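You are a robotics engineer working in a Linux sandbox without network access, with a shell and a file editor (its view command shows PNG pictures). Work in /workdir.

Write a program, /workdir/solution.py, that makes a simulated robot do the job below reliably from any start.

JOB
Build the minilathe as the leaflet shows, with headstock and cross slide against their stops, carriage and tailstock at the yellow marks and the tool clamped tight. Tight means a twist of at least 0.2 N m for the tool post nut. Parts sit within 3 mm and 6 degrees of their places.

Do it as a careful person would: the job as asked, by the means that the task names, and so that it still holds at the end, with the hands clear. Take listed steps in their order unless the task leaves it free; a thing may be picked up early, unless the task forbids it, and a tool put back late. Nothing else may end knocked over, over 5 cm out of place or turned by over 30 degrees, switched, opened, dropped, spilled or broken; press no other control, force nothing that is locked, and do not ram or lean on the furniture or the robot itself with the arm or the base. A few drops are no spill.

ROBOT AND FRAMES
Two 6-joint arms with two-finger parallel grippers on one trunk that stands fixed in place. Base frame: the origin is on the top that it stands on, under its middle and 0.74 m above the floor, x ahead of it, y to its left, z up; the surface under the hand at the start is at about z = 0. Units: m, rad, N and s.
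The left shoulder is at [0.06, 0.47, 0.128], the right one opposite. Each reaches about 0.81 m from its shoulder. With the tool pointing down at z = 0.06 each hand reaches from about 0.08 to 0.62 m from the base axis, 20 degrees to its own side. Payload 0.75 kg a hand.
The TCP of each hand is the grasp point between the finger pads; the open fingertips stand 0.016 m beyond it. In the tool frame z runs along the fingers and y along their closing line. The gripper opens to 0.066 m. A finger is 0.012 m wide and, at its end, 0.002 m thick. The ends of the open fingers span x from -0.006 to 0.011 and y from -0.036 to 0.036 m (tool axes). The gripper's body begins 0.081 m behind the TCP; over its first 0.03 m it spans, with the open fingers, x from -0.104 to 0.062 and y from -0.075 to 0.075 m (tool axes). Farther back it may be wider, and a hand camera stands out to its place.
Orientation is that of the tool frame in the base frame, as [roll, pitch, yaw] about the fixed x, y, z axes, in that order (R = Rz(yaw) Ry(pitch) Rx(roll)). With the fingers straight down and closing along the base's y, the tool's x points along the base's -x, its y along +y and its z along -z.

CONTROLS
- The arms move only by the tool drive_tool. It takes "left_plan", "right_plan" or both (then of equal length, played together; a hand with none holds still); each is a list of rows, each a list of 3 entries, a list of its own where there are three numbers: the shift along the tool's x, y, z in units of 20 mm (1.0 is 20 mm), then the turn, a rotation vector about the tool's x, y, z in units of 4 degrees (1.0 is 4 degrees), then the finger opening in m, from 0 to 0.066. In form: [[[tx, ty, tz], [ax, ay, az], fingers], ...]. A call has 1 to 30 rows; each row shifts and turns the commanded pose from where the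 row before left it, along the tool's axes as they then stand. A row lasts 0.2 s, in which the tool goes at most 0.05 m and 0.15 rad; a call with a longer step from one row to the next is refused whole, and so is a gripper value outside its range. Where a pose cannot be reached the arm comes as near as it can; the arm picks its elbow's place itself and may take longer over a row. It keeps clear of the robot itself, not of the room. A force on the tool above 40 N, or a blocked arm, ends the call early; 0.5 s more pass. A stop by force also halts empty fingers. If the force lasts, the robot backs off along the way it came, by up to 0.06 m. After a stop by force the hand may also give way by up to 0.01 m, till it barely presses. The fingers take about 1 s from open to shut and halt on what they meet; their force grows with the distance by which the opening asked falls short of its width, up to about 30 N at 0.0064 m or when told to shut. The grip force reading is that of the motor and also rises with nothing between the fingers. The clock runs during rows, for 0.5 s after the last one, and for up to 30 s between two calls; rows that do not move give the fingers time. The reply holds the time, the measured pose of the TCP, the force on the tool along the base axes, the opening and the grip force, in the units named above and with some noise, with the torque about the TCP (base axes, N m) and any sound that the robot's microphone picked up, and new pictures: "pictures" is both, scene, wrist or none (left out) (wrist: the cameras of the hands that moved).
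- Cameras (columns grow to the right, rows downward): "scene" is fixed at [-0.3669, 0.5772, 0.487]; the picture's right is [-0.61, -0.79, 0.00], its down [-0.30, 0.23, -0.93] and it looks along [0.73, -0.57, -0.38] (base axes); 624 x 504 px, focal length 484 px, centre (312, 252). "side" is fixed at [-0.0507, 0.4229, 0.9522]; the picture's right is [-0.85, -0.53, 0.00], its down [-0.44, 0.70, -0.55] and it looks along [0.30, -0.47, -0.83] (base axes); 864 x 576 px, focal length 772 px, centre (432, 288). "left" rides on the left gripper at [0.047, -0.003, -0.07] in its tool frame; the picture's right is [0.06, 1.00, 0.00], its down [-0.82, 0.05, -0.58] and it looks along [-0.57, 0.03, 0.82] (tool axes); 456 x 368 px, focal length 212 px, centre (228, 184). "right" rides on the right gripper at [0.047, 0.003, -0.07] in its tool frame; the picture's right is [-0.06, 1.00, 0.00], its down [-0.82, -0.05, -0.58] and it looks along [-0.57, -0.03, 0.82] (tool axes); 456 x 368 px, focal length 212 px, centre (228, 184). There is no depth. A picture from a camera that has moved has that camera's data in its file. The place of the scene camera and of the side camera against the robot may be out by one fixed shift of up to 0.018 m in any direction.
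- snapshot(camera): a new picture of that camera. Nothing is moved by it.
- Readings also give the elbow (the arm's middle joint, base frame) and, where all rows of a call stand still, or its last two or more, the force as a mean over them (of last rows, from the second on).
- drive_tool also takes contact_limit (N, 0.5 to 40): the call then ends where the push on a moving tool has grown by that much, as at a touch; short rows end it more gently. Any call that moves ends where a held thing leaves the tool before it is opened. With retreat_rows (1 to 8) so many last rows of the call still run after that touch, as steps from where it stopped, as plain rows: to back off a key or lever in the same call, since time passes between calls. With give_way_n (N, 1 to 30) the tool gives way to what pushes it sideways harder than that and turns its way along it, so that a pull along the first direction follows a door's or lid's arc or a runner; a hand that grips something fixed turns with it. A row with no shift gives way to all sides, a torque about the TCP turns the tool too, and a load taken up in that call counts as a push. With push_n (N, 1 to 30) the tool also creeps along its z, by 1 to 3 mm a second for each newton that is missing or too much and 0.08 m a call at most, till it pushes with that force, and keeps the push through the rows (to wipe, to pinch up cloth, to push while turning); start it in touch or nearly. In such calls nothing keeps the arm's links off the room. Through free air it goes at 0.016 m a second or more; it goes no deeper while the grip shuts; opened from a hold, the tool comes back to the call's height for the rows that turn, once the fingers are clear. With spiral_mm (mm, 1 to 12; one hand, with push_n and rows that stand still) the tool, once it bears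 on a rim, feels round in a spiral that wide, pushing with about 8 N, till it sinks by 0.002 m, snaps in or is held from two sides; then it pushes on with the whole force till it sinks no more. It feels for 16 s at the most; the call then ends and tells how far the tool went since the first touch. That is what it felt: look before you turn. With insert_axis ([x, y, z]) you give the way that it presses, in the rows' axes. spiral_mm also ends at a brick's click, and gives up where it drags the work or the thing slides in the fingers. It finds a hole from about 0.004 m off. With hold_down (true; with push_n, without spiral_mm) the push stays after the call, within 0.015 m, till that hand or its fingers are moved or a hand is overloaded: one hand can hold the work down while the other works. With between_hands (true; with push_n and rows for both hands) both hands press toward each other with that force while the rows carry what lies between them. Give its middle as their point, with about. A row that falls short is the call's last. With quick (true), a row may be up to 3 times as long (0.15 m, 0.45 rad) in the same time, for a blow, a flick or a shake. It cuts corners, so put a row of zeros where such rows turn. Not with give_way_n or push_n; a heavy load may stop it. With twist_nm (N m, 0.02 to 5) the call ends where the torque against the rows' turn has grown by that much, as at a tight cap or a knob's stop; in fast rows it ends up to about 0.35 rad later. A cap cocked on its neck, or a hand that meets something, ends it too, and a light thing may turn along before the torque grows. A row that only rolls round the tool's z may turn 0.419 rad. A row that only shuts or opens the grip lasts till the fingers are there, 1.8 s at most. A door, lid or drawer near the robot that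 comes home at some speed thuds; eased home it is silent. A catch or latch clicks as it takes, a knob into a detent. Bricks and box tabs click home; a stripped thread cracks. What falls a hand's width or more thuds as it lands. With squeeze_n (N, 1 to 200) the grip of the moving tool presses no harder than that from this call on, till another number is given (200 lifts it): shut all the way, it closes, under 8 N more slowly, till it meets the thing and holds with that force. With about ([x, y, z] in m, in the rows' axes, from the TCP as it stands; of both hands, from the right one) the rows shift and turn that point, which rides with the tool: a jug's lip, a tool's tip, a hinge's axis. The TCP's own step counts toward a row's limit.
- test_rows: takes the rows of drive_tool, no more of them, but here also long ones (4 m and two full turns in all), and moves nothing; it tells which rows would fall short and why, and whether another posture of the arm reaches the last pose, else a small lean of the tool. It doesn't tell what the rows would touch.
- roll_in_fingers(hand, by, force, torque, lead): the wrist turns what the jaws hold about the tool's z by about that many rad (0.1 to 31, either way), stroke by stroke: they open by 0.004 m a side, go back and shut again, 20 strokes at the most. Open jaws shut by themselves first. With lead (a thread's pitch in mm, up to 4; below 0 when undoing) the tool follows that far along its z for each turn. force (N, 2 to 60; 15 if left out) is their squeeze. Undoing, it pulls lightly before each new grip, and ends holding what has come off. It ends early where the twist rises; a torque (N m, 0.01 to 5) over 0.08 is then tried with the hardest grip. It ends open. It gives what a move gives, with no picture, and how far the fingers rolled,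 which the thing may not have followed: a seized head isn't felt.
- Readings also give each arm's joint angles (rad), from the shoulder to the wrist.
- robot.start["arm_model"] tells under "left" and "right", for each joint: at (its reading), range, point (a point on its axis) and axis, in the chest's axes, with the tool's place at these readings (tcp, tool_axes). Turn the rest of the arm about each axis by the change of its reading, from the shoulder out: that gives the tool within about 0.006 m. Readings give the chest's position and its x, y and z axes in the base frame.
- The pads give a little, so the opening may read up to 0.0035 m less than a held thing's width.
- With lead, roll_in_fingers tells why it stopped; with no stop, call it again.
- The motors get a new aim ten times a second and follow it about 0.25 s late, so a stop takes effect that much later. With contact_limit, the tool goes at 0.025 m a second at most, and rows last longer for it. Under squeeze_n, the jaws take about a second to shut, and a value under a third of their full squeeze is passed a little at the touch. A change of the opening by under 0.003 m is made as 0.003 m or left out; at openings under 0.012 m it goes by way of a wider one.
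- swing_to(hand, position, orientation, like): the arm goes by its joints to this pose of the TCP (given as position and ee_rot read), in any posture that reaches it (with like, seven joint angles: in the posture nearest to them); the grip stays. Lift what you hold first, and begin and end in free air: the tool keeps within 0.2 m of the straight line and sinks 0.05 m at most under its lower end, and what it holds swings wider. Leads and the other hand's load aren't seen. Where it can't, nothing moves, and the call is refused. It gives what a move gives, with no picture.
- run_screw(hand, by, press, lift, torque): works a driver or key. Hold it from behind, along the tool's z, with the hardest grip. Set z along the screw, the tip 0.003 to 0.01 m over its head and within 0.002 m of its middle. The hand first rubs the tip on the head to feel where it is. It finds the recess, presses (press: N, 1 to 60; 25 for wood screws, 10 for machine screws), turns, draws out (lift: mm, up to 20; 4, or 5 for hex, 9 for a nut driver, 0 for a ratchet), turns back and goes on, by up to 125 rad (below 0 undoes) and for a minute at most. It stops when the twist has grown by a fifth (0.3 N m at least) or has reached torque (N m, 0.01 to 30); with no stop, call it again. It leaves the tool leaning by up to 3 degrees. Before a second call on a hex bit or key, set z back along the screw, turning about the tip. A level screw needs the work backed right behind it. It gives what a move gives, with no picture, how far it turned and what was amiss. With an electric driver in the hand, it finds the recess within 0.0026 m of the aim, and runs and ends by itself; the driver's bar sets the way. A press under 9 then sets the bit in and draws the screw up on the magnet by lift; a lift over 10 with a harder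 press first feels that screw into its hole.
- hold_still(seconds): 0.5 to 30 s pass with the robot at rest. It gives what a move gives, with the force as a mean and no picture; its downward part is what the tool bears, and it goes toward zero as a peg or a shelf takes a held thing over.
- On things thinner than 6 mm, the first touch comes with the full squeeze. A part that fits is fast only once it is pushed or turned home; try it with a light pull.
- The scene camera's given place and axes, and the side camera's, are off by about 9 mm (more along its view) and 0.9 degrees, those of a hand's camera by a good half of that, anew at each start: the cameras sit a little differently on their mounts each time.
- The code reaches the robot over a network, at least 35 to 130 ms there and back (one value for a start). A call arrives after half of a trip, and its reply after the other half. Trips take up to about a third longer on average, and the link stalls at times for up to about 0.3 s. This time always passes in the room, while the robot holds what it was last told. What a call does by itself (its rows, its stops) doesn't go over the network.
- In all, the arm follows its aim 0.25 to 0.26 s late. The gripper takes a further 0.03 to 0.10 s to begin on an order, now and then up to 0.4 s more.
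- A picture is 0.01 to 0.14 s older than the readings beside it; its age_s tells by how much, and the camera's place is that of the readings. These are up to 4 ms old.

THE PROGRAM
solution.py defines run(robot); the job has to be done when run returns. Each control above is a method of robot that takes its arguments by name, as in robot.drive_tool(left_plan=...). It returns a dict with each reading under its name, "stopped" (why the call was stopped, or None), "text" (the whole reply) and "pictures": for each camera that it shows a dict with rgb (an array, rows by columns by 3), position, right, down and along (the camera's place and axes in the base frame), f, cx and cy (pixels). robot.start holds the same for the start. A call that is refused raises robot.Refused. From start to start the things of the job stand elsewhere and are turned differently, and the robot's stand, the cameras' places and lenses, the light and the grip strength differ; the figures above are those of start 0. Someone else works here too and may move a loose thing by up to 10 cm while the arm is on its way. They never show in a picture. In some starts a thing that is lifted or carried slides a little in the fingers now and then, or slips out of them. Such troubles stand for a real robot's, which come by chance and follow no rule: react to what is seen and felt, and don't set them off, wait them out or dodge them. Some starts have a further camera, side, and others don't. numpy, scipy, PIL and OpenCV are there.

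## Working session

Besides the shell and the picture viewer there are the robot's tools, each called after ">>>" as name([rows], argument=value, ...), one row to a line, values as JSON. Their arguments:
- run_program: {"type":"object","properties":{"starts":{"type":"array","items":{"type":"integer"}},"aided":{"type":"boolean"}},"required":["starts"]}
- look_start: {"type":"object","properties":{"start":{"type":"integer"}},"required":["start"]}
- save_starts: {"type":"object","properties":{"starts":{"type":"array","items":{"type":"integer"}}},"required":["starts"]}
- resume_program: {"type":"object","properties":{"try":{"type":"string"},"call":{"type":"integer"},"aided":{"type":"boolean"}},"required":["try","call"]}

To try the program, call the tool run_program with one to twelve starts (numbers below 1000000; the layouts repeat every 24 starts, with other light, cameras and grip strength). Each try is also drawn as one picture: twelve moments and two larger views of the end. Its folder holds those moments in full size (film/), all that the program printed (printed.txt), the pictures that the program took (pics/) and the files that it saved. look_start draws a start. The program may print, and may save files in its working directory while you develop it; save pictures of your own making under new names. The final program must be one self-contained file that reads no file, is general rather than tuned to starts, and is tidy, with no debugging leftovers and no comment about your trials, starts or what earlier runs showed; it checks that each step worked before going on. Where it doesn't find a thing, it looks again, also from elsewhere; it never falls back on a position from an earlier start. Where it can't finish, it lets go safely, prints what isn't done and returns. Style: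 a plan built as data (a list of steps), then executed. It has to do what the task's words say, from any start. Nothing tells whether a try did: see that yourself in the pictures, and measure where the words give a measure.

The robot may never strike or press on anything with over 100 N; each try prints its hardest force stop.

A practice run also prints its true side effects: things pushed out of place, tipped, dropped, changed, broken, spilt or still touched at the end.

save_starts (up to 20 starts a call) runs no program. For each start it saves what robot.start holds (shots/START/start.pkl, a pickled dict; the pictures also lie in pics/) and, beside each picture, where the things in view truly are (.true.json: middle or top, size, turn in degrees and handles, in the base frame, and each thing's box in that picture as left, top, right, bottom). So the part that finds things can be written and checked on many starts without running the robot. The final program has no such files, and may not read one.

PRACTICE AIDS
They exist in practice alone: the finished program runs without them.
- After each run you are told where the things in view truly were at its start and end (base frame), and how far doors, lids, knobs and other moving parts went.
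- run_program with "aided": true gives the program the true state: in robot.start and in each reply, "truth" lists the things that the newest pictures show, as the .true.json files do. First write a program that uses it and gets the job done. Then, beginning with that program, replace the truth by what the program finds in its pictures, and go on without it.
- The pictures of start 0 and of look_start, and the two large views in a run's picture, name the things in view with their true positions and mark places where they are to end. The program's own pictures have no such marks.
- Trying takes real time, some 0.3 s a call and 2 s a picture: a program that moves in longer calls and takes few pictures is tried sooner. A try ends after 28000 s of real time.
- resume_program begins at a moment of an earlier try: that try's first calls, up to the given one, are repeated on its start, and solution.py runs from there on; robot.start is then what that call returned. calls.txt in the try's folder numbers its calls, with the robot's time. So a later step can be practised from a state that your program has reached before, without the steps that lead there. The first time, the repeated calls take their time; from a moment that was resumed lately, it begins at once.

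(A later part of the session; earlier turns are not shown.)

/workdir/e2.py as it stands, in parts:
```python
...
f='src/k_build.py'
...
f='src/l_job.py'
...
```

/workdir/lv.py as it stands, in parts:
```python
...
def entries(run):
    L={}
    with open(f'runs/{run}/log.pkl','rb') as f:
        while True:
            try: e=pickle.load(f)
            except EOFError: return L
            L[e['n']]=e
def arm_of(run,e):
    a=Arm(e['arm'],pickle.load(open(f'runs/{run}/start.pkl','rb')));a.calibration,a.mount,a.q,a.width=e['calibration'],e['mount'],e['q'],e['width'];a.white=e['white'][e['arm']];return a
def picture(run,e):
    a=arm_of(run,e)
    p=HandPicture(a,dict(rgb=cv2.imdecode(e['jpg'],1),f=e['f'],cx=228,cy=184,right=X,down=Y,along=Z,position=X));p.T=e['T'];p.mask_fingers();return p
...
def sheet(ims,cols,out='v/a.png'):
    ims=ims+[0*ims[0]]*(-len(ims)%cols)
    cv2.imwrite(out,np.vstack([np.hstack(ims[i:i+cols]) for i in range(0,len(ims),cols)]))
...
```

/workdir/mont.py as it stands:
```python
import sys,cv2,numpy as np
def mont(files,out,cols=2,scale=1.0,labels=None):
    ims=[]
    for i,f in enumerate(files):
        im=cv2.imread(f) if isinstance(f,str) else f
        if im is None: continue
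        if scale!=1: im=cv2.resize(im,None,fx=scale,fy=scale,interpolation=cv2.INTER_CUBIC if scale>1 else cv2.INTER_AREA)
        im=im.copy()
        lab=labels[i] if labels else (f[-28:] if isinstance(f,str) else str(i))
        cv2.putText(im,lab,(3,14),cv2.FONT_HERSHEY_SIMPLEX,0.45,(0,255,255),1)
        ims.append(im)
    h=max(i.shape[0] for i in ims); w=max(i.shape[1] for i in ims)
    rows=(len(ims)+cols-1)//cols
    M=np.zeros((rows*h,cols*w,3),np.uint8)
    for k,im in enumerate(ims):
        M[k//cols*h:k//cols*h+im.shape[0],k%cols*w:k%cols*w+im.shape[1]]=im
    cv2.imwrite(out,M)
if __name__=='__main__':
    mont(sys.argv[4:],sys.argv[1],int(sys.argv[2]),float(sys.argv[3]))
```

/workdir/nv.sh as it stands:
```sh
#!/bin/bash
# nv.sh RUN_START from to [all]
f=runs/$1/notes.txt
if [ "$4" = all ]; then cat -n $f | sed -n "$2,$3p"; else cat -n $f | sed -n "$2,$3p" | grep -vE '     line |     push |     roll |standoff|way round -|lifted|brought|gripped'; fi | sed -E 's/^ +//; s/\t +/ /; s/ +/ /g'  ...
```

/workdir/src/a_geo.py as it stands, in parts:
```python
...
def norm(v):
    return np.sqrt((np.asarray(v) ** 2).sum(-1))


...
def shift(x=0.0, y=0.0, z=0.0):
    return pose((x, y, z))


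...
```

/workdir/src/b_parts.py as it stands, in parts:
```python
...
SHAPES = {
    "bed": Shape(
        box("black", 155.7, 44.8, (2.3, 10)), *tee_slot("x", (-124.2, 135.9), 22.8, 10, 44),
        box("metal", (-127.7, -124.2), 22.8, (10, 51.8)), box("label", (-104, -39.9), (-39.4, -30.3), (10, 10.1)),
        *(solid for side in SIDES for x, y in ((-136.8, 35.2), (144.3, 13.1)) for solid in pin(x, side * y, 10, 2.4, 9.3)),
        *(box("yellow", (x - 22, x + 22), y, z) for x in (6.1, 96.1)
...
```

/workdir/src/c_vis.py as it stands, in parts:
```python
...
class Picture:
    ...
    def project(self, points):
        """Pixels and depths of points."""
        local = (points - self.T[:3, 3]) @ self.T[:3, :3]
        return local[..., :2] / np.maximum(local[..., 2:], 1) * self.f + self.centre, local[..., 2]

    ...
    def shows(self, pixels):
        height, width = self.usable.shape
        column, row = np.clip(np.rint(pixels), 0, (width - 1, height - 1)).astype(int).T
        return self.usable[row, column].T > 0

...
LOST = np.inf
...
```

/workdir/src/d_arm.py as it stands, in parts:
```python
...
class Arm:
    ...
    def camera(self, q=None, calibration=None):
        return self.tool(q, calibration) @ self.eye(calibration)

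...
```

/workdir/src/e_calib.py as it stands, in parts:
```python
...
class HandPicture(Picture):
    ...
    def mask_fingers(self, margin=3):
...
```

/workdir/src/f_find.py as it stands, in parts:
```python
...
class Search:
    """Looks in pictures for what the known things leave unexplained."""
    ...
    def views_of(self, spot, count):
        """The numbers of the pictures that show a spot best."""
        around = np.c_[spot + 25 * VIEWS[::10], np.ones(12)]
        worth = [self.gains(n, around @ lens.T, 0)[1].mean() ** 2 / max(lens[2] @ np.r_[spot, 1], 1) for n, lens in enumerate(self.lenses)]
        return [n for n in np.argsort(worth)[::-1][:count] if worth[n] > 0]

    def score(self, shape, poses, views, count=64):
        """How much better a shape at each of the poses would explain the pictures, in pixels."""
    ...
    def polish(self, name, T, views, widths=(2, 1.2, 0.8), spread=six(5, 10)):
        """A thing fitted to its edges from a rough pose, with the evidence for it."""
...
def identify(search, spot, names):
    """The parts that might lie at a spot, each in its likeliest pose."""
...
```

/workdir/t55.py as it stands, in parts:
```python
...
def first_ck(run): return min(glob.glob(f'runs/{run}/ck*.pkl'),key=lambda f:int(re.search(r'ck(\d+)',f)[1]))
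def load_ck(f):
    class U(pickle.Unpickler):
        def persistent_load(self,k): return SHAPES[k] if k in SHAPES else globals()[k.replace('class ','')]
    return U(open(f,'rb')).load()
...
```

```bash
cd /workdir; python3 lv.py 032_start77 365 366 367 368 369r 370r -S 3 -z 2 -c 3 -y 170; cp v/a.png v/a1.png; cat > t86.py <<'EOF'
from lv import *
run='032_start79'; L=entries(run); spot=np.array([568,-482,4.]); ims=[]
for n in list(range(0,28))+list(range(329,357)):
    e=L[n]; p=picture(run,e)
    if n<28: 
        e2=L[28]; a=arm_of(run,[L[k] for k in sorted(L) if k>27 and L[k]['arm']==e['arm']][0]); p.T=a.camera(e['q'])
    u,d=p.project(spot[None])
    if d[0]>0 and 0<u[0,0]<456 and 0<u[0,1]<368:
        print(n,u.round(),d.round(),p.shows(u))
        im=cv2.resize(cv2.getRectSubPix(p.rgb[...,::-1].copy(),(100,100),tuple(map(float,u[0]))),None,fx=3,fy=3); cv2.putText(im,str(n),(4,14),0,.5,(0,255,255)); ims.append(im)
sheet(ims,7,'v/a2.png')
a,b=cv2.imread('v/a1.png'),cv2.imread('v/a2.png'); w=max(a.shape[1],b.shape[1])
cv2.imwrite('v/a.png',np.vstack([np.pad(x,((0,0),(0,w-x.shape[1]),(0,0))) for x in (a,b)]))
EOF
python3 t86.py; cat src/f_find.py | sed -n 1,215p
```

```text
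1 [[203. 279.]] [367.] [ True]
2 [[188. 141.]] [289.] [ True]
3 [[263. 201.]] [320.] [ True]
4 [[400. 208.]] [294.] [False]
5 [[ 55. 176.]] [290.] [False]
6 [[297. 315.]] [371.] [ True]
329 [[190. 127.]] [289.] [ True]
330 [[282. 191.]] [317.] [ True]
331 [[380. 131.]] [286.] [ True]
332 [[117. 215.]] [339.] [False]
334 [[170. 268.]] [373.] [ True]
335 [[187.  83.]] [271.] [ True]
336 [[255. 237.]] [347.] [ True]
337 [[410. 235.]] [335.] [False]
338 [[ 22. 141.]] [300.] [ True]
339 [[264. 320.]] [412.] [ True]
344 [[153. 361.]] [461.] [ True]
from src.e_calib import *  # dev


# ---------------------------------------------------------------- finding shapes by their colours

LOOK_LOW, LOOK_STEP, LOOK_LEVELS = np.array([-3.2, -4, -4.4]), 0.16, (29, 56, 52)
OUTSIDE = len(MATERIALS)
PATTERNED = MATERIAL["unknown"], MATERIAL["paper"], MATERIAL["label"]
LEAST_EVIDENCE, FAIR_SUPPORT, CLEAR_SUPPORT, TELLTALE = 60, 0.55, 0.72, 9
LOOK_ALIKE = ("headstock", "tailstock", "motor")
RANDOM = np.random.default_rng(0)


def look_table():
    """Log likelihood of each kind of pixel under each material, and lastly under the best of the parts' materials."""
    looks = np.moveaxis(np.indices(LOOK_LEVELS), 0, -1).reshape(-1, 3) * LOOK_STEP + LOOK_LOW
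    rows = [np.add.outer(np.log([1 - busy, busy]),
                         -np.log(spread).sum() - 3 * np.log1p((((looks - mean) / spread) ** 2).sum(1) / 3)).ravel()
            for _, mean, spread, busy in MATERIALS.values()]
    return np.maximum(np.array(rows + [np.max(rows[MATERIAL["metal"]:], 0)], np.float32), -4)


LOOKS = look_table()


def pixel_kinds(picture):
    """For each pixel, its column in LOOKS."""
    light = np.log(cv2.GaussianBlur(picture.rgb / picture.arm.white, (0, 0), 0.65) + 0.04)
    red, green, blue = cv2.split(light)
    grey = (red + green + blue) / 3
    looks = (grey, np.arcsinh(10 * (red - green)), np.arcsinh(10 * (blue - green)))
    levels = [np.rint((look - low) / LOOK_STEP).astype(np.int32) for look, low in zip(looks, LOOK_LOW)]
    soft = cv2.GaussianBlur(light, (0, 0), 0.5)
    slope = np.sqrt((cv2.Sobel(soft, -1, 1, 0) ** 2 + cv2.Sobel(soft, -1, 0, 1) ** 2).mean(2)) / 8
    smooth = slope < 0.016 + 0.004 * np.exp(-grey)
    _, areas, stats, _ = cv2.connectedComponentsWithStats(smooth.astype(np.uint8), connectivity=4)
    large = (stats[:, 4] > (55 * picture.f / picture.T[2, 3]) ** 2)[areas] & smooth
    busy = cv2.dilate(large.astype(np.uint8), np.ones((3, 3))) == 0
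    return np.ravel_multi_index([busy, *levels], (2, *LOOK_LEVELS), mode="clip").astype(np.int32)


def even_points(count):
    """Points in the unit square of which any first few are evenly spread."""
    return (0.5 + np.outer(np.arange(count), (0.7548776662, 0.5698402910))) % 1


def sphere_points(count):
    height, angle = 1 - (2 * np.arange(count) + 1) / count, np.arange(count) * 2.399963
    return np.c_[np.sqrt(1 - height ** 2)[:, None] * np.c_[np.cos(angle), np.sin(angle)], height]


VIEWS = sphere_points(120)


@cache
def templates(shape, count=256):
    """For each of VIEWS: points spread over what is seen of a shape and round it, their materials, and their area."""
    rim, distance = np.clip(0.3 * shape.radius, 5, 16), 300 + 3 * shape.radius
    points, materials, areas = [], [], []
    for view in VIEWS:
        axes = np.linalg.svd(view[None])[2][1:]
        flat = (shape.corners - shape.centre) @ axes.T
        low, size = 1.1 * flat.min(0) - rim, 1.1 * np.ptp(flat, axis=0) + 2 * rim
        places = low + size * even_points(2 * count)
        eye, rays = shape.centre + distance * view, unit(places @ axes - distance * view)
        reach, _, material = shape.cast(eye, rays)
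        hit = np.isfinite(reach)
        if not hit.any():
            reach[0], hit[0] = distance, True
        apart, nearest = cKDTree(places[hit]).query(places)
        used = np.flatnonzero(hit | ((apart > 0.4 * rim) & (apart < 1.2 * rim)))
        chosen = np.resize(used, count)
        points.append(eye + rays[chosen] * reach[hit][nearest[chosen], None])
        materials.append(np.where(hit, material, OUTSIDE)[chosen])
        areas.append(size.prod() * len(used) / len(places))
    return np.array(points, np.float32), np.array(materials), np.array(areas)


@dataclass(eq=False)
class Find:
    thing: Thing
    evidence: float
    support: float

    def __lt__(self, other):
        return self.evidence < other.evidence


class Search:
    """Looks in pictures for what the known things leave unexplained."""

    def __init__(self, pictures, known):
        self.pictures, self.known = pictures, []
        self.kinds = np.array([pixel_kinds(p) for p in pictures])
        self.explained = LOOKS[[MATERIAL["table"], MATERIAL["unknown"]]].max(0)[self.kinds]
        self.depth = np.array([p.usable * np.float32(1e4) for p in pictures])
        self.cameras = np.array([p.T for p in pictures])
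        self.lenses = np.array([np.r_[np.c_[p.f * np.eye(2), p.centre + 0.5], [Z]] @ inv(p.T)[:3] for p in pictures])
        for thing in known:
            self.explain(thing)

    def explain(self, thing):
        self.known.append(thing)
        for n, picture in enumerate(self.pictures):
            pixels, depth = picture.project(apply(thing.T, thing.shape.corners))
            limit = self.kinds.shape[:0:-1]
            (left, top), (right, bottom) = np.clip([pixels.min(0) - 7, pixels.max(0) + 8], 0, limit).astype(int) // 2 * 2
            if right == left or bottom == top or depth.max() < 0:
                continue
            window = np.s_[n, top:bottom, left:right]
            grid = np.dstack(np.meshgrid(np.arange(left, right, 2), np.arange(top, bottom, 2))) + 0.5
            rays, T = picture.rays(grid.reshape(-1, 2)), inv(thing.T)
            reach, _, material = thing.shape.cast(apply(T, picture.T[:3, 3]), rays @ T[:3, :3].T)
            depth, material = (a.reshape(grid.shape[:2]).repeat(2, 0).repeat(2, 1) for a in (reach * (rays @ picture.T[:3, 2]), material))
            front = depth < self.depth[window]
            shaded = cv2.dilate(front.astype(np.uint8), np.ones((15, 15))) > 0
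            table = LOOKS[MATERIAL["table"]][self.kinds[window][shaded] % np.prod(LOOK_LEVELS)]
            self.explained[window][shaded] = np.maximum(self.explained[window][shaded], table - 0.5)
            self.depth[window][front], self.explained[window][front] = depth[front], -3
            for m in np.unique(material[front]):
                near = cv2.dilate((front & (material == m)).astype(np.uint8), np.ones((5, 5))) > 0
                likelihood = 9 if m in PATTERNED else LOOKS[m][self.kinds[window][near]] + 1
                self.explained[window][near] = np.maximum(self.explained[window][near], likelihood)

    def gains(self, view, image, materials):
        """By how much materials at points, given as homogeneous pixels, would explain a picture better; and if it shows them."""
        height, width = self.kinds.shape[1:]
        depth = np.maximum(image[..., 2], 1)
        at = (np.clip(image[..., 1] / depth, 0, height - 1).astype(np.int32) * width
              + np.clip(image[..., 0] / depth, 0, width - 1).astype(np.int32))
        shown = (depth < self.depth[view].take(at) + 8) & (depth > 20)
        gain = LOOKS.take(materials * LOOKS.shape[1] + self.kinds[view].take(at)) - self.explained[view].take(at)
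        return np.clip(gain, -2.5, 2.5) * shown, shown

    def views_of(self, spot, count):
        """The numbers of the pictures that show a spot best."""
        around = np.c_[spot + 25 * VIEWS[::10], np.ones(12)]
        worth = [self.gains(n, around @ lens.T, 0)[1].mean() ** 2 / max(lens[2] @ np.r_[spot, 1], 1) for n, lens in enumerate(self.lenses)]
        return [n for n in np.argsort(worth)[::-1][:count] if worth[n] > 0]

    def score(self, shape, poses, views, count=64):
        """How much better a shape at each of the poses would explain the pictures, in pixels."""
        points, materials, areas = templates(shape)
        total, centres = np.zeros(len(poses)), apply(poses, shape.centre)
        for view in views:
            toward = ((self.cameras[view, :3, 3] - centres)[:, None] @ poses[:, :3, :3])[:, 0]
            side = (toward @ VIEWS.T).argmax(1)
            lens = (self.lenses[view] @ poses).astype(np.float32)
            material = materials[side, :count]
            gain = self.gains(view, points[side, :count] @ transposed(lens[..., :3]) + lens[:, None, :, 3], material)[0]
            gain = np.where(material == OUTSIDE, -0.6 * np.maximum(gain, 0), gain)
            total += gain.mean(1) * areas[side] * (self.pictures[view].f / norm(toward)) ** 2
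        return total

    def climb(self, shape, poses, views, spread, kept=8, rounds=12, brood=20):
        """Improves the best few different poses by trial and error. Returns them, best first, and their scores."""
        def rate(trials, count):
            lowest = (trials[:, 2, :3] @ shape.corners[::3].T).min(1) + trials[:, 2, 3]
            score = self.score(shape, trials, views, count)
            return score - np.abs(score) * (np.maximum(-2 - lowest, 0) + np.maximum(lowest - 26, 0)) / 20

        poses = distinct(shape, poses[np.argsort(-rate(poses, 32))[:40 * kept]], kept) @ pose(shape.centre)
        weights = np.log(brood / 4 + 0.5) - np.log(np.arange(1, brood // 4 + 1))
        for size in np.geomspace(1, 0.15, rounds):
            steps = RANDOM.normal(size=(len(poses), brood // 2, 6)) * spread * size
            steps = np.concatenate([steps, -steps], 1)
            scores = rate(nudge(poses[:, None], steps).reshape(-1, 4, 4) @ pose(-shape.centre), 64).reshape(-1, brood)
            best = np.take_along_axis(steps, np.argsort(-scores)[:, :len(weights), None], 1)
            poses = nudge(poses, weights @ best / weights.sum())
        poses = poses @ pose(-shape.centre)
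        scores = rate(poses, 256)
        return poses[np.argsort(-scores)], np.sort(scores)[::-1]

    def spots(self, low, high, count):
        """The places between two corners where the pictures agree that something unexplained lies."""
        grid = np.stack(np.meshgrid(np.arange(low[0], high[0], 5), np.arange(low[1], high[1], 5), (7, 19, 33), [1]), -1)[..., 0, :]
        total, seen = np.sum([self.gains(n, (grid @ lens.T).astype(np.float32), OUTSIDE) for n, lens in enumerate(self.lenses)], 0)
        heat = cv2.GaussianBlur((total - 2.5) / (seen + 1), (0, 0), 1.2)
        top = heat.max(2)
        rows, columns = np.nonzero((top == cv2.dilate(top, np.ones((9, 9)))) & (top > -1.6))
        best = np.argsort(-top[rows, columns])[:count]
        rows, columns = rows[best], columns[best]
        return grid[rows, columns, heat[rows, columns].argmax(1), :3].astype(float)

    def polish(self, name, T, views, widths=(2, 1.2, 0.8), spread=six(5, 10)):
        """A thing fitted to its edges from a rough pose, with the evidence for it."""
        shape = SHAPES[name]
        thing = Thing(name, shape, T)
        near = [t for t in self.known if t.shape.distance(apply(inv(t.T), [thing.middle])) < shape.radius + 60]
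        found = fit(thing, [self.pictures[n] for n in views], near, widths, np.diag(spread))
        length, borne = np.sum([(e.length, e.length * e.support()) for e in found] + [(5, 0)], 0)
        evidence = self.score(shape, thing.T[None], views, 256)[0] / 10 + 3 * (borne - 0.45 * length)
        doubt = 0.04 * np.clip(np.abs(clearance(near, apply(thing.T, shape.corners)).min()) - 2, 0, 10) + 0.03 * (thing.T[2, 2] < 0.8)
        return Find(thing, evidence - abs(evidence) * doubt, borne / length)


def distinct(shape, poses, count, apart=0.35):
    """The first few poses that differ from one another."""
    probes = apply(poses, shape.centre + shape.radius * np.array([Z, -Z] if shape.round else [X, Y, Z, -X, -Y, -Z]))
    chosen, free = [], np.ones(len(poses), bool)
    while free.any() and len(chosen) < count:
        chosen.append(free.argmax())
        free &= norm(probes - probes[chosen[-1]]).mean(1) > apart * shape.radius
    return poses[chosen]


def level_poses(xs, ys, yaws):
    return np.array([shift(x, y) for x, y in product(xs, ys)])[:, None] @ turn(Z, yaws)


def find_room(search):
    """Places the room by where the table's colour gives way to the walls', ahead and to the right."""
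    def wall(points):
        points = np.insert(points, [2, 2], (0, 1), -1)
        gains = sum(search.gains(n, points @ lens.T, MATERIAL["wall"])[0] for n, lens in enumerate(search.lenses))
```

View /workdir/v/a.png

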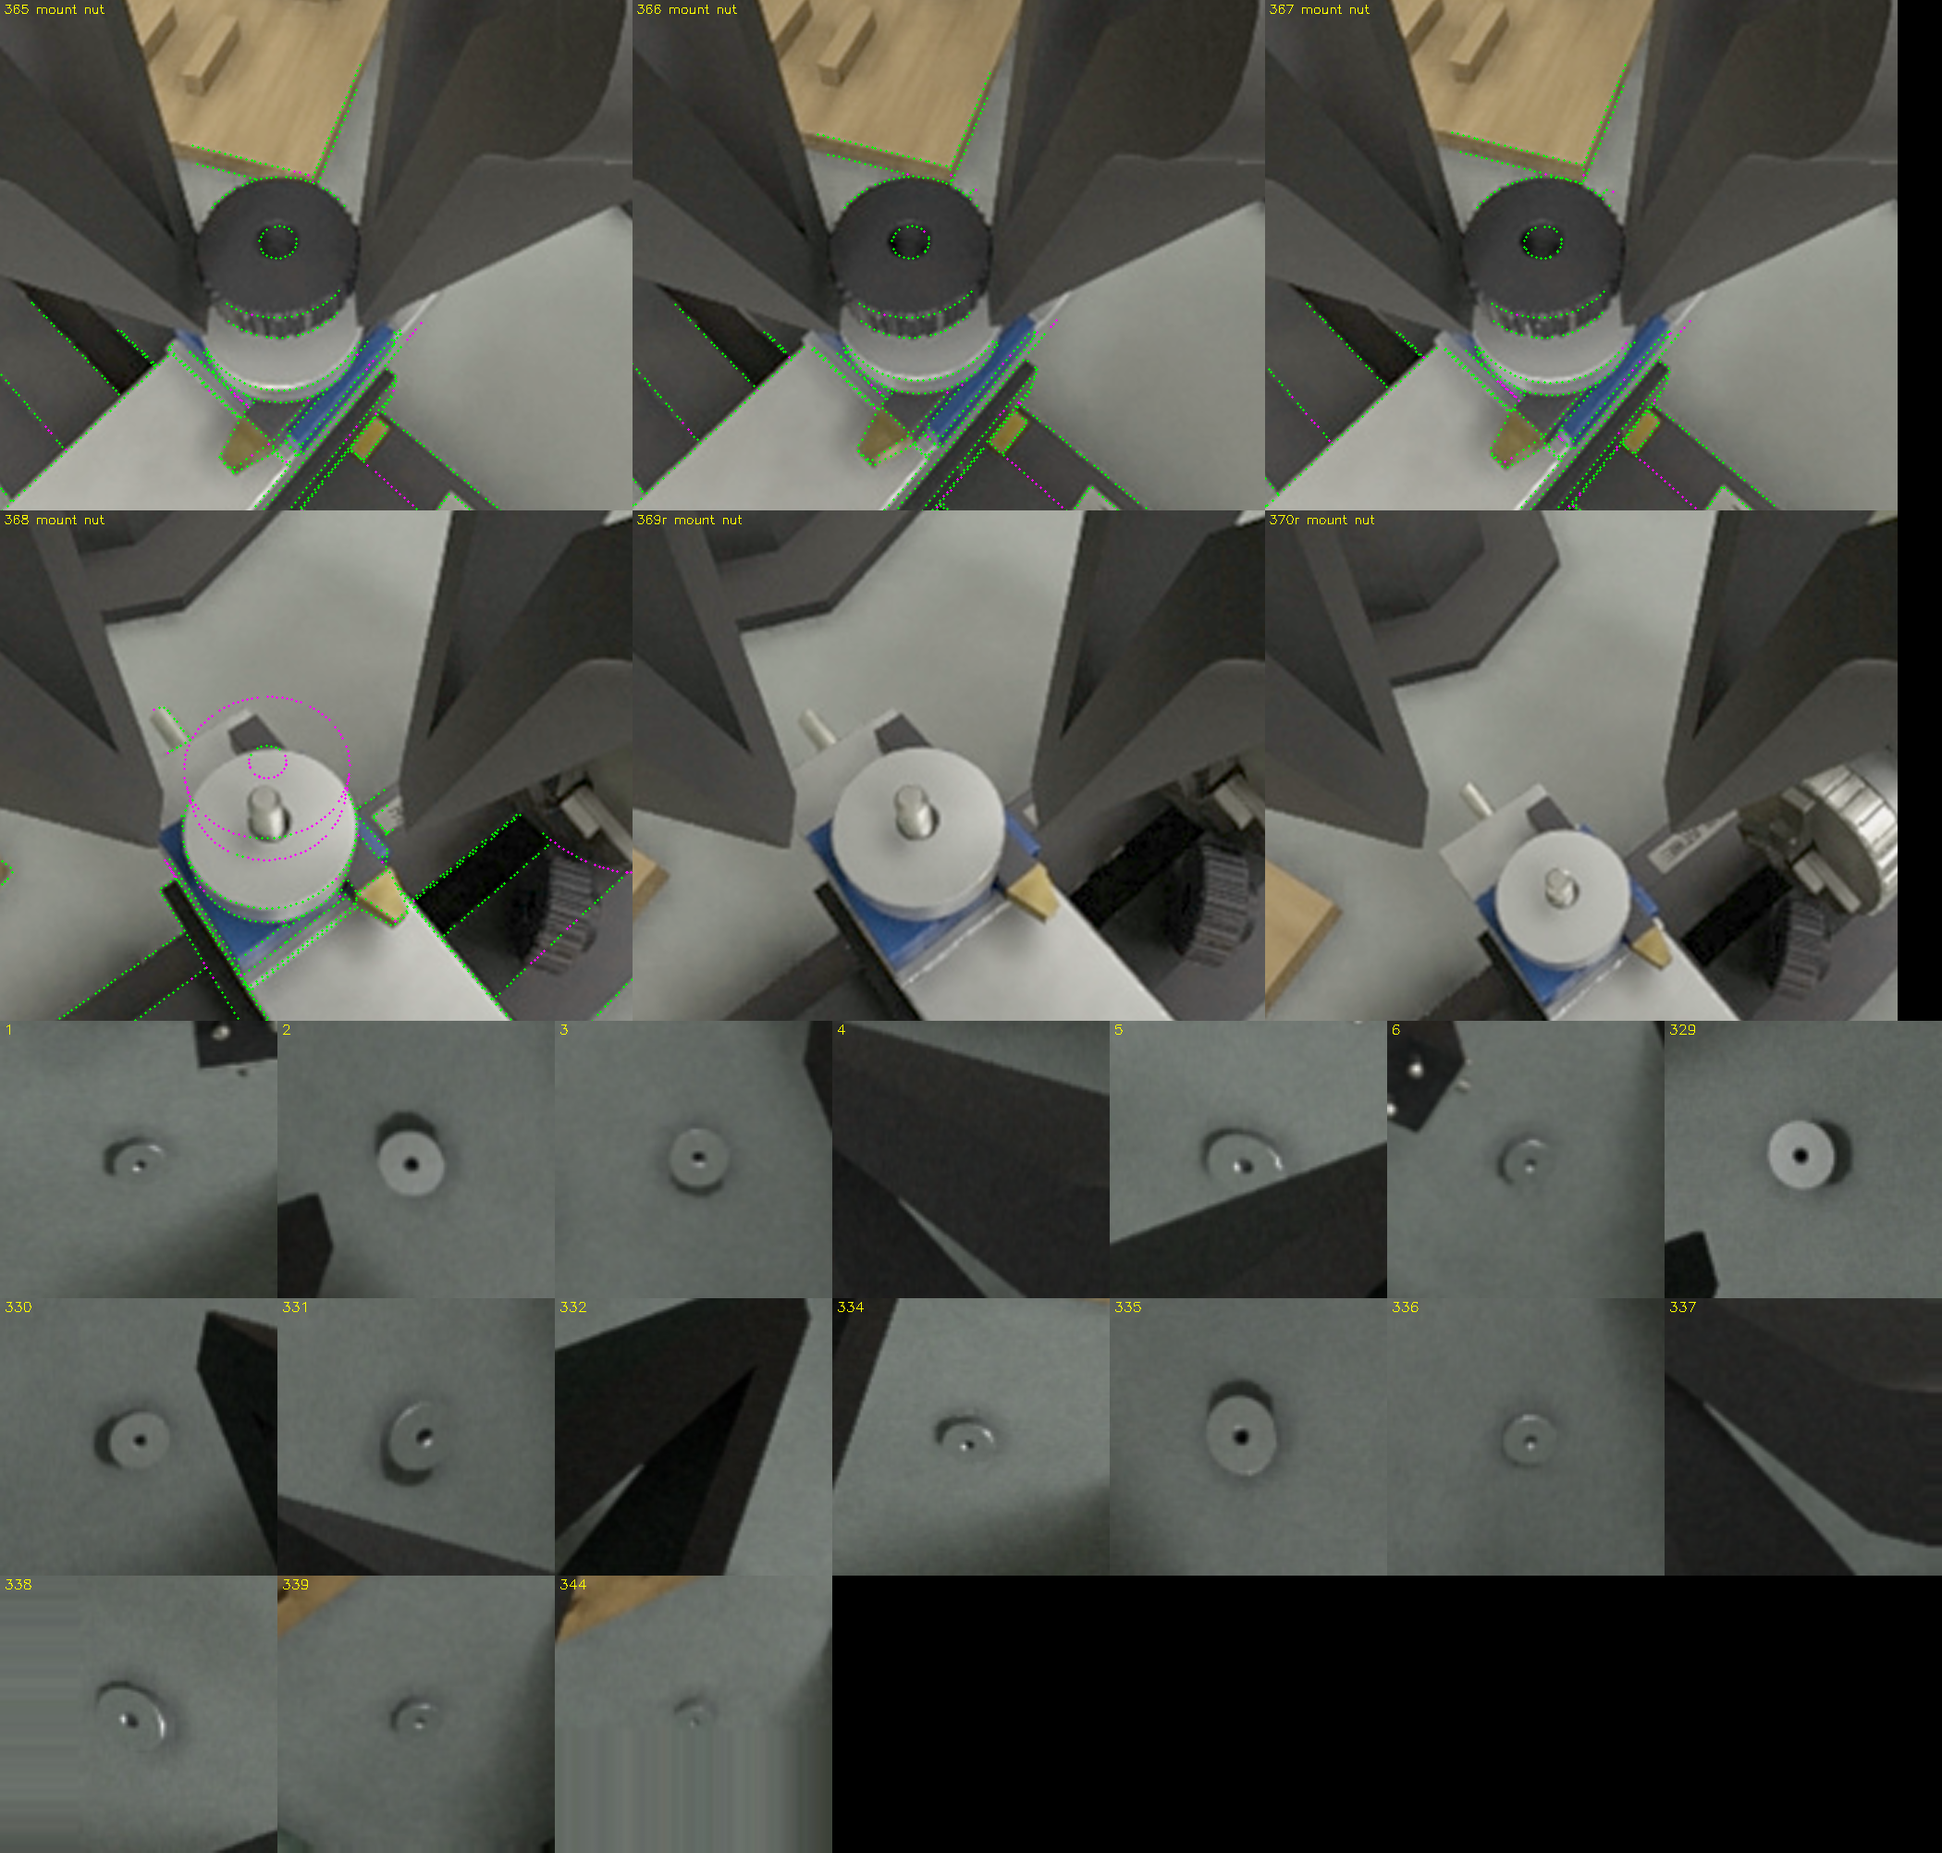

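```bash
cd /workdir; for s in 76 77 82 83 85 86 87 89 92 94 95; do n=$(grep -n 'stroke' runs/032_start$s/notes.txt | head -1 | cut -d: -f1); [ -n "$n" ] && (echo == $s; W=120 ./nv.sh 032_start$s $((n-3)) $((n+1)) all | grep -v STEP | cut -d' ' -f5- | cut -c1-90; grep ' short ' runs/032_start$s/notes.txt | awk '{printf "%s ",$5}'; echo); done; sed -n 215,334p src/f_find.py
```

```text
== 76
push 1.5 -> 8.2 [-0.68 0.37 -0.01] 0.1 0 bias [0. 0. 0.] onto [ 0.16 0.09 -0.35] 0.86/60 0
push 0.8 -> 7.8 [-0.16 -0.03 0. ] 0.1 0 bias [-0.07 -0.01 0. ] onto [ 0.14 -0. -0.52] 0.88
stroke 160 [0.02] 24.9 24.9
short 5.5 hand [-0.06 -0.06 0.05] home [-0.55 0.4 ] 0.91/70 0.89/59
5.5 4.1 3.1 2.2 1.7 0.2 
== 77
push 3.5 -> 8.1 [0.59 0.57 0. ] 0.4 0 bias [0. 0. 0.] onto [0.11 0.01 0.02] 0.91/51 0.97/3
push 0.7 -> 7.6 [0.89 0.06 0.02] 0.1 0 bias [0.36 0.02 0.01] onto [ 0.11 -0.03 0.16] 0.91/
stroke 160 [0.03] 24.2 24.2
short 8.5 hand [-0.97 1.08 -0.33] home [-1.19 0.73] 0.11/89 0.91/54
8.5 
== 82
push 1.5 -> 8.6 [0.37 0.13 0. ] 0.2 0 bias [0. 0. 0.] onto [-0.14 -0.07 0.73] 0.89/57 0.93
push 1.2 -> 7.3 [ 0.18 -0.24 -0. ] 0.3 0 bias [ 0.07 -0.1 -0. ] onto [-0.27 -0.32 1. ] 0.8
stroke 160 [-0.02] 24.7 24.7
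short 5.5 hand [-0.68 -2.18 6.94] home [-0.28 0.43] 0.87/80 0.90/54
5.5 4.4 3.5 2.8 1.8 0.9 -0.0 -0.1 -0.2 -0.6 
== 83
push 4.0 -> 8.9 [-0.34 -0.14 0. ] 0.4 0 bias [0. 0. 0.] onto [ 0.06 0.06 -0.08] 0.92/59 0.
push 1.5 -> 7.2 [-0.03 -0.72 0.02] 0.3 0 bias [-0.01 -0.29 0.01] onto [-0.17 0.2 -0.37] 0.
stroke 160 [0.04] 24.3 24.3
short 6.2 hand [-0.26 -1.28 2.99] home [ 0.17 -0.06] 0.93/93 0.95/58
6.2 5.1 4.1 3.3 2.4 1.4 0.7 0.5 0.5 0.4 
== 85
push 3.3 -> 8.5 [ 0.23 1.06 -0.01] 0.3 0 bias [0. 0. 0.] onto [ 0.03 -0.19 -0.05] 0.91/46 
push 1.1 -> 7.6 [ 0.75 0.21 -0.01] 0.1 0 bias [ 0.3 0.08 -0. ] onto [ 0.02 -0.08 0.02] 0.9
stroke 160 [0.04] 24.3 24.3
short 6.6 hand [0.31 1.42 5.46] home [-0.58 -0.07] 0.89/68 0.91/42
6.6 5.3 4.3 3.4 2.4 1.3 0.7 -0.7 -0.9 -1.0 -0.7 -1.0 -0.9 
== 86
push 4.0 -> 8.8 [-0.28 -0.71 0. ] 0.3 0 bias [0. 0. 0.] onto [-0.11 -0.07 0.03] 0.93/55 0.
push 1.4 -> 7.9 [-0.22 -0.66 0. ] 0.3 0 bias [0. 0. 0.] onto [-0.19 -0.18 0.04] 0.93/55 0.
stroke 159 [0.06] 24.6 24.6
short 4.5 hand [ 0.63 -1.35 -1.08] home [0.26 0.31] 0.92/88 0.96/58
4.5 3.2 2.4 1.7 0.7 -0.0 -1.1 -0.1 -0.0 
== 87
line 1.9 [ 0.52 -0.25 0.01] 0.4 0.93/47 0.96/34
push 3.4 -> 8.0 [ 0.08 -0.45 0. ] 0.1 0 bias [0. 0. 0.] onto [-0.02 -0.04 -0.09] 0.92/47 0
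stroke 160 [0.02] 24.2 24.2
short 6.2 hand [-0.05 0.94 0.19] home [-0.7 -0.09] 0.93/68 0.94/50
6.2 5.6 4.6 3.4 2.3 1.5 0.9 0.0 -0.1 -0.5 
== 89
push 2.5 -> 8.9 [-0.12 0.05 0. ] 0.4 0 bias [0. 0. 0.] onto [-0.11 0.01 0.13] 0.91/49 0.96
push 1.5 -> 8.0 [ 0.1 0.4 -0. ] 0.3 0 bias [0. 0. 0.] onto [ 0.06 -0.18 0. ] 0.90/48 0.99/
stroke 160 [-0.02] 24.3 24.3
short 6.7 hand [-0.66 1.06 3.33] home [-0.04 0.4 ] 0.94/83 0.98/54
6.7 5.5 4.5 3.3 2.2 1.2 0.6 -0.3 -0.4 -0.5 -0.6 -0.5 -0.6 
== 92
push 1.1 -> 6.4 [ 0.27 0.52 -0.01] 0.3 0 bias [ 0.11 0.21 -0. ] onto [ 0.28 0.33 -0.06] 0.
push -1.0 -> 6.4 [ 0.39 0.33 -0. ] 0.4 1 bias [ 0.22 0.26 -0. ] onto [ 0.64 0.89 -0.37] 0.
stroke 159 [0.03] 24.6 24.4
short 5.4 hand [ 1.38 -0.01 2.44] home [ 0.29 -0.94] 0.87/68 0.91/41
5.4 4.4 3.7 2.9 2.1 1.6 0.5 -0.1 -0.2 0.0 -0.0 0.0 -0.5 
== 94
push 1.6 -> 8.3 [0.18 0.2 0.01] 0.2 0 bias [0. 0. 0.] onto [ 0.07 0.08 -0.23] 0.86/54 0.95
push 0.9 -> 8.1 [-0.05 0.28 0. ] 0.2 1 bias [ 0.03 -0.32 -0. ] onto [ 0.08 0.05 -0.24] 0.8
stroke 160 [0.05] 24.9 24.9
short 4.5 hand [-1.38 -1.41 -0.48] home [ 4.56 -1.2 ] 0.88/92 0.93/57
4.5 3.6 2.8 1.8 0.9 0.1 -0.5 -0.3 0.0 -0.4 
== 95
push 3.5 -> 8.8 [0.93 0.18 0.02] 0.3 0 bias [0. 0. 0.] onto [ 0.14 0.1 -0.21] 0.86/55 0.95
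push 1.4 -> 7.2 [0.24 0.05 0.01] 0.2 0 bias [0.1 0.02 0. ] onto [-0. 0.08 -0.2 ] 0.89/55 0
stroke 160 [-0.03] 24.4 24.4
short 5.0 hand [-1.65 -1.04 1.32] home [ 0.35 -0.16] 0.89/89 0.88/51
5.0 4.1 3.3 2.4 1.4 0.3 -0.5 -0.8 -0.8 -0.6 -1.0 -1.0 -1.0 
        gains = sum(search.gains(n, points @ lens.T, MATERIAL["wall"])[0] for n, lens in enumerate(search.lenses))
        return np.cumsum(gains.sum(1)).argmin()

    out, along = np.arange(500, 850, 2.0), np.linspace(200, 560, 60)
    grid = np.stack(np.meshgrid(out, along, indexing="ij"), -1)
    return Thing("room", ROOM, shift(out[wall(grid * (1, -1))], -out[wall(grid[..., ::-1] * (1, -1))]))


def find_fixture(search, name, xs, ys, yaw):
    """Finds something large that stands level, within ranges of place and turn."""
    shape, views = SHAPES[name], range(len(search.pictures))
    poses = level_poses(np.arange(*xs, 20), np.arange(*ys, 20), np.arange(-yaw, yaw + 1, min(yaw, 12))).reshape(-1, 4, 4)
    best = search.climb(shape, poses, views, six((10, 10, 0), (0, 0, min(yaw / 3, 5))), kept=3)[0][0]
    trials = [best @ twin for twin in (shift(), turn(Z, 180) if yaw == 180 else shift(0, 25), shift(0, -25))]
    return max(search.polish(name, T, views, (8, 5, 3, 1.5), six((20, 20, 0.01), (0.01, 0.01, 3))) for T in trials)


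SIDE_UP = [turn(X, degrees) for degrees in (0, 90, 180, 270)] + [turn(Y, 90), turn(Y, -90)]
BOX_TURNS = np.array([turn(Z, degrees) @ up for up in SIDE_UP for degrees in (0, 90, 180, 270)])


def resting_poses(shape, spot, ground, count=600):
    """Poses in which a part might lie at a spot: upright, on any other side, or propped up."""
    sides = BOX_TURNS[RANDOM.integers(24, size=count) % RANDOM.choice((4, 24), count)]
    lean = RANDOM.normal(size=(count, 3)) * RANDOM.choice((0, 16 * DEG), (count, 1))
    poses = pose(R=rot(lean)) @ turn(Z, RANDOM.uniform(0, 90, count)) @ sides @ pose(-shape.centre)
    lowest = apply(poses, shape.corners[::3])[..., 2].min(1)
    aside = RANDOM.normal(size=(count, 2)) * shape.radius / 2.5 * RANDOM.random((count, 1))
    return moved(poses, np.c_[spot[:2] + aside, ground + RANDOM.uniform(-1, 8, count) - lowest])


def improve(search, name, body, views, rounds=4):
    """The likeliest pose of a part whose body fills about the same room as at a given pose, whichever way round."""
    shape, best = SHAPES[name], Find(None, -np.inf, 0)
    for attempt in range(rounds):
        twins = body @ BOX_TURNS @ pose(-shape.body)
        trials = list(distinct(shape, twins[np.argsort(-search.score(shape, twins, views, 128))], 8))
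        if attempt:
            shaken = stepped(body, RANDOM.normal(size=(10, 6)) * six(5, 0 if shape.round else 18)) @ pose(-shape.body)
            trials = trials[:4] + list(shaken)
        finds = sorted(search.polish(name, T, views[:4], (4, 2, 1.2)) for T in trials)
        before, best = best, max(best, *(search.polish(name, find.thing.T, views) for find in finds[-3:]))
        body = best.thing.T @ pose(shape.body)
        if best.support > CLEAR_SUPPORT or (attempt and best.evidence < 1.03 * before.evidence):
            break
    return best


def identify(search, spot, names):
    """The parts that might lie at a spot, each in its likeliest pose."""
    views = search.views_of(spot, 8)
    ground = min(200 - cast(search.known, np.r_[spot[:2], 200], -Z[None])[0][0], 12)
    poses = {name: resting_poses(SHAPES[name], spot, ground) for name in names}
    scores = {name: search.score(SHAPES[name], poses[name][:300], views[:5], 32).max() for name in names}
    best = Find(None, -np.inf, 0)
    for attempt in range(3):
        for name in sorted(names, key=scores.get, reverse=True)[:3]:
            shape = SHAPES[name]
            trials = resting_poses(shape, spot, ground, 1500) if attempt else poses[name]
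            if scores[name] >= min(0.5 * max(scores.values()), *sorted(scores.values())[-1:]):
                climbed = search.climb(shape, trials, views, six(2 + shape.radius / 8, 12))[0]
                best = max(best, *(search.polish(name, T, views, (3, 1.6, 0.9)) for T in distinct(shape, climbed, 2)))
        if best.support > CLEAR_SUPPORT or best.evidence < LEAST_EVIDENCE:
            break
    finds = rivals(search, best.thing, names, views) if best.evidence > 0 else []
    return [find for find in finds if find.evidence > LEAST_EVIDENCE]


def rivals(search, thing, names, views):
    """The best pose of a roughly placed thing, and of each named part that looks like it."""
    finds = [improve(search, thing.name, thing.T @ pose(thing.shape.body), views)]
    for name in sorted(set(names) & set(LOOK_ALIKE) - {thing.name}) if thing.name in LOOK_ALIKE else ():
        best = max(finds).thing
        finds.append(improve(search, name, best.T @ pose(best.shape.body), views, 1 if max(finds).support > CLEAR_SUPPORT else 3))
    return finds


@cache
def twins(shape):
    """The turns about a shape's body that change few of its edges, each with the marks that it would remove and add."""
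    found = []
    for twin in pose(shape.body) @ BOX_TURNS @ pose(-shape.body):
        turned = apply(twin, shape.marks)
        removed, added = (cKDTree(b).query(a)[0] > 1 for a, b in ((shape.marks, turned), (turned, shape.marks)))
        if 0.01 < added.mean() < 0.42:
            found.append((twin, removed, added))
    return found


def other_way_round(thing, pictures, others):
    """The likeliest other way round for a thing, and by how many telltale edge marks the pictures favour it."""
    def borne(T, telltale):
        trial = Thing(thing.name, thing.shape, T)
        found = [Edges(picture, trial, [t for t in others if picture.may_show(t)] + [trial], 3, 2) for picture in pictures]
        return sum((e.match(e.now()[1], 0.7)[1] / 0.8 - 0.45 * e.trust)[telltale[e.index]].sum() for e in found)

    ways = [(thing.T @ twin, borne(thing.T @ twin, added) - borne(thing.T, removed)) for twin, removed, added in twins(thing.shape)]
    return max(ways, key=lambda way: way[1], default=(thing.T, -np.inf))


def share_out(places, names):
    """Given the finds at each of several places, gives each named part the place that makes most sense in all."""
    table = [[max((f for f in finds if f.thing.name == name), default=Find(None, 0, 0)) for finds in places] for name in names]
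    rows, columns = linear_sum_assignment([[find.evidence for find in row] for row in table], maximize=True)
    return [table[row][column] for row, column in zip(rows, columns) if table[row][column].thing]


def find_parts(search, names, spots):
    """Goes through the spots till each named part has been seen clearly. Returns the finds at each place."""
    places, wanted = [], set(names)
    for spot in spots:
        if wanted and clearance([max(finds).thing for finds in places], spot[None], False) > 14:
            finds = identify(search, spot, sorted(wanted | (set(names) & set(LOOK_ALIKE) if wanted & set(LOOK_ALIKE) else set())))
            if finds:
                places.append(finds)
                search.explain(max(finds).thing)
                seen = [find.thing.name for find in share_out(places, names) if find.support > FAIR_SUPPORT]
                wanted = {name for name in names if seen.count(name) < names.count(name)}
    return places
```

```bash
cd /workdir; cat t73.py | head -20; sed -n 1,25p t55.py; ls runs/032_start79/ck* | tail -4; cat > t87.py <<'EOF'
from lv import *
import time
from t55 import load_ck
run='032_start79'; L=entries(run)
st=load_ck(f'runs/{run}/ck455.pkl') if 0 else None
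EOF
```

```text
from t55 import *
from src.l_job import *
S=load_ck('runs/030_start43/ck430.pkl'); B=Builder.__new__(Builder); S['parts']={PLAN[i]:p for i,p in S['parts'].items()}; B.__dict__.update(S)
a=B.arms[0]; nut=B.held(a); g=B.hold(a)[1]; print(g.T, g.width, nut.T[:3,3])
step=PLAN[10]; onto=B.named('ring'); print(onto.T[:3,2])
for p in seat_places(step,onto)[::4]:
    q,l=hand_way(a,g,p,B.obstacles()); print((p.path[-1]@g.T)[2,2],l,q[0]/DEG)
print([(x.T[:3,2].round(2),x.T[2,3]) for x in grips('nut') if x.T[2,2]<-.99])
# compare explored worlds with the truth
import sys,glob,json,re
from lv import *
NAMES={'lathe bed':'bed','headstock':'headstock','motor unit':'motor','carriage':'carriage','cross slide':'slide','tool post':'post','clamp ring':'ring','tailstock':'tailstock','end stop':'stop','turning tool':'tool','tail centre':'centre','gear guard':'guard','spindle gear':'gear','lathe chuck':'chuck','handwheel':'wheel'}
def truth(s):
    T={}
    for f in glob.glob(f'/workdir/shots/{s%24}/pics/*.true.json'):
        for t in json.load(open(f))['things']:
            if t['name'] in NAMES: T[t['name'],round(t['centre'][1],2)]=(NAMES[t['name']],np.array(t['centre'])*1000,t['yaw'],t['tilt'])
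    return list(T.values())
def first_ck(run): return min(glob.glob(f'runs/{run}/ck*.pkl'),key=lambda f:int(re.search(r'ck(\d+)',f)[1]))
def load_ck(f):
    class U(pickle.Unpickler):
        def persistent_load(self,k): return SHAPES[k] if k in SHAPES else globals()[k.replace('class ','')]
    return U(open(f,'rb')).load()
if __name__=='__main__':
  for d in sorted(glob.glob(f'runs/{sys.argv[1]}_*'),key=lambda s:int(s.split('start')[1])):
    run=d[5:]; s=int(run.split('start')[1]); W=load_ck(first_ck(run))['world']; msg=f'{s}:'
    for n,c,yaw,tilt in truth(s):
        t=min((t for t in W.things if t.name==n),key=lambda t:norm(t.middle-c),default=None)
        if t is None: msg+=f' {n}:NONE'; continue
        tl=np.degrees(np.arccos(np.clip(t.T[2,2],-1,1))); yw=(np.degrees(np.arctan2(t.T[1,0],t.T[0,0]))-yaw+180)%360-180; dd=norm(t.middle-c)
        rnd=n in('chuck','gear','wheel','centre','ring','tool','guard')
        if dd>11 or (abs(tl-tilt)>4 and not rnd) or (not rnd and abs(t.T[2,0])<0.8 and abs(yw)>6 and not(n=='stop' and abs(yw)>174)): msg+=f' {n}(d{dd:.0f} y{yw:.0f} t{tl:.0f}/{tilt})'
    if not any(t.name=='nut' for t in W.things): msg+=' nut:NONE'
runs/032_start79/ck435.pkl
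runs/032_start79/ck455.pkl
runs/032_start79/ck495.pkl
runs/032_start79/ck531.pkl
```

```bash
cd /workdir; cat > t87.py <<'EOF'
from t55 import *
import time
run='032_start79'; L=entries(run)
S=load_ck(f'runs/{run}/ck455.pkl'); W=S['world']
P=[picture(run,L[n]) for n in range(329,357)]
known=[t for t in W.things if t.missed<LOST and not isinstance(t.carrier,Arm)]
search=Search(P,known); corner=S['room'].T[:2,3]; print(corner)
low,high=np.array([-20,corner[1]]),corner+(0,965)
spots=search.spots(low,high,40); print(spots.round().tolist())
spot=np.array([570,-478,4.]); views=search.views_of(spot,8); print(views)
for dx,dy in((0,0),(-5,-5),(5,5),(-6,4),(8,-5)):
    T=shift(spot[0]+dx,spot[1]+dy,0); f=search.polish('ring',T,views,(4,2,1.2)); print(f.thing.middle,f.evidence,f.support,search.score(SHAPES['ring'],f.thing.T[None],views,256)/10)
t=time.time(); print([(f.thing.middle,f.evidence,f.support) for f in identify(search,spot,['ring'])],time.time()-t)
EOF
OMP_NUM_THREADS=1 python3 t87.py
```

```text
[ 720. -646.]
[[305.0, -281.0, 7.0], [585.0, -371.0, 7.0], [715.0, 254.0, 19.0], [675.0, 314.0, 7.0], [715.0, 114.0, 19.0], [245.0, -626.0, 7.0], [715.0, 169.0, 19.0], [715.0, -571.0, 19.0], [360.0, -636.0, 7.0], [95.0, -586.0, 7.0], [670.0, -446.0, 7.0], [0.0, -81.0, 7.0], [15.0, -611.0, 7.0], [475.0, -256.0, 7.0], [555.0, -491.0, 7.0], [650.0, -356.0, 33.0], [-20.0, -591.0, 33.0], [360.0, -516.0, 7.0], [420.0, -521.0, 7.0], [255.0, -421.0, 19.0], [330.0, -126.0, 33.0], [280.0, 84.0, 7.0], [-20.0, -321.0, 33.0], [250.0, -506.0, 7.0], [295.0, -506.0, 7.0], [330.0, -71.0, 33.0], [325.0, -6.0, 19.0], [295.0, -41.0, 33.0], [350.0, 79.0, 7.0], [480.0, -221.0, 19.0], [300.0, -131.0, 33.0], [355.0, -166.0, 7.0], [410.0, 79.0, 7.0], [290.0, -346.0, 19.0], [260.0, 184.0, 19.0], [300.0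, 134.0, 19.0], [295.0, 24.0, 33.0], [365.0, -21.0, 7.0], [270.0, -146.0, 33.0], [340.0, -461.0, 19.0]]
[np.int64(6), np.int64(2), np.int64(0), np.int64(1), np.int64(7), np.int64(9), np.int64(5), np.int64(10)]
[ 570.03 -481.8     3.58] 181.4578072383636 0.7929121549714708 [-33.14]
[ 569.8  -481.91    3.61] 188.47592130869984 0.7963299681594592 [-34.49]
[ 570.26 -480.93    3.19] 135.28211928471515 0.7578153899662722 [-22.65]
[ 569.49 -481.41    2.85] 166.60968972062733 0.7659168243746047 [-8.77]
[ 570.2  -481.9     3.78] 181.30704248888526 0.7964710259523227 [-43.41]
[(array([ 570.15, -481.75,    3.8 ]), np.float64(213.30718463643416), np.float64(0.8026228631265993))] 0.43042635917663574
```

```bash
cd /workdir; cat >> t87.py <<'EOF'
for k in range(8):
    t=time.time(); print([(f.thing.middle,round(f.evidence),round(f.support,2)) for f in identify(search,np.array([555,-491,7.]),['ring'])],round(time.time()-t,1))
P=[picture(run,L[n]) for n in range(0,28)]
S=load_ck(first_ck(run)); W=S['world']
for n,p in enumerate(P):
    a=[a for a in S['arms'] if a.name==p.arm.name][0]; p.arm=a; p.T=a.camera(p.q); p.mask_fingers()
search=Search(P,[t for t in W.things]); spots=search.spots(low,high,40); print([(n,s) for n,s in enumerate(spots) if norm(s-spot)<40])
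for n,s in enumerate(spots):
  if norm(s-spot)<40:
    for k in range(5): print([(f.thing.middle,round(f.evidence),round(f.support,2)) for f in identify(search,s,['ring'])])
EOF
OMP_NUM_THREADS=1 python3 t87.py | tail -15
```

```text
[(array([ 570.15, -481.75,    3.8 ]), np.float64(213.30718463643416), np.float64(0.8026228631265993))] 0.7831158638000488
[(array([ 570.12, -481.78,    3.79]), 205, np.float64(0.8))] 0.6
[(array([ 570.13, -481.7 ,    3.82]), 212, np.float64(0.8))] 0.3
[(array([ 570.04, -481.76,    3.81]), 222, np.float64(0.8))] 0.5
[(array([ 570.16, -481.72,    3.83]), 214, np.float64(0.81))] 0.3
[(array([ 570.17, -481.74,    3.77]), 214, np.float64(0.8))] 0.3
[(array([ 570.14, -481.74,    3.78]), 212, np.float64(0.8))] 0.8
[(array([ 570.1 , -481.74,    3.81]), 190, np.float64(0.8))] 0.6
[(array([ 570.1 , -481.77,    3.77]), 207, np.float64(0.8))] 0.5
[(14, array([ 560., -496.,    7.]))]
[(array([ 570.26, -481.77,    4.19]), 138, np.float64(0.8))]
[(array([ 570.13, -481.81,    4.17]), 145, np.float64(0.79))]
[(array([ 570.17, -481.86,    4.14]), 129, np.float64(0.79))]
[(array([ 570.02, -481.81,    3.99]), 139, np.float64(0.81))]
[(array([ 570.14, -481.83,    4.18]), 139, np.float64(0.81))]
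```

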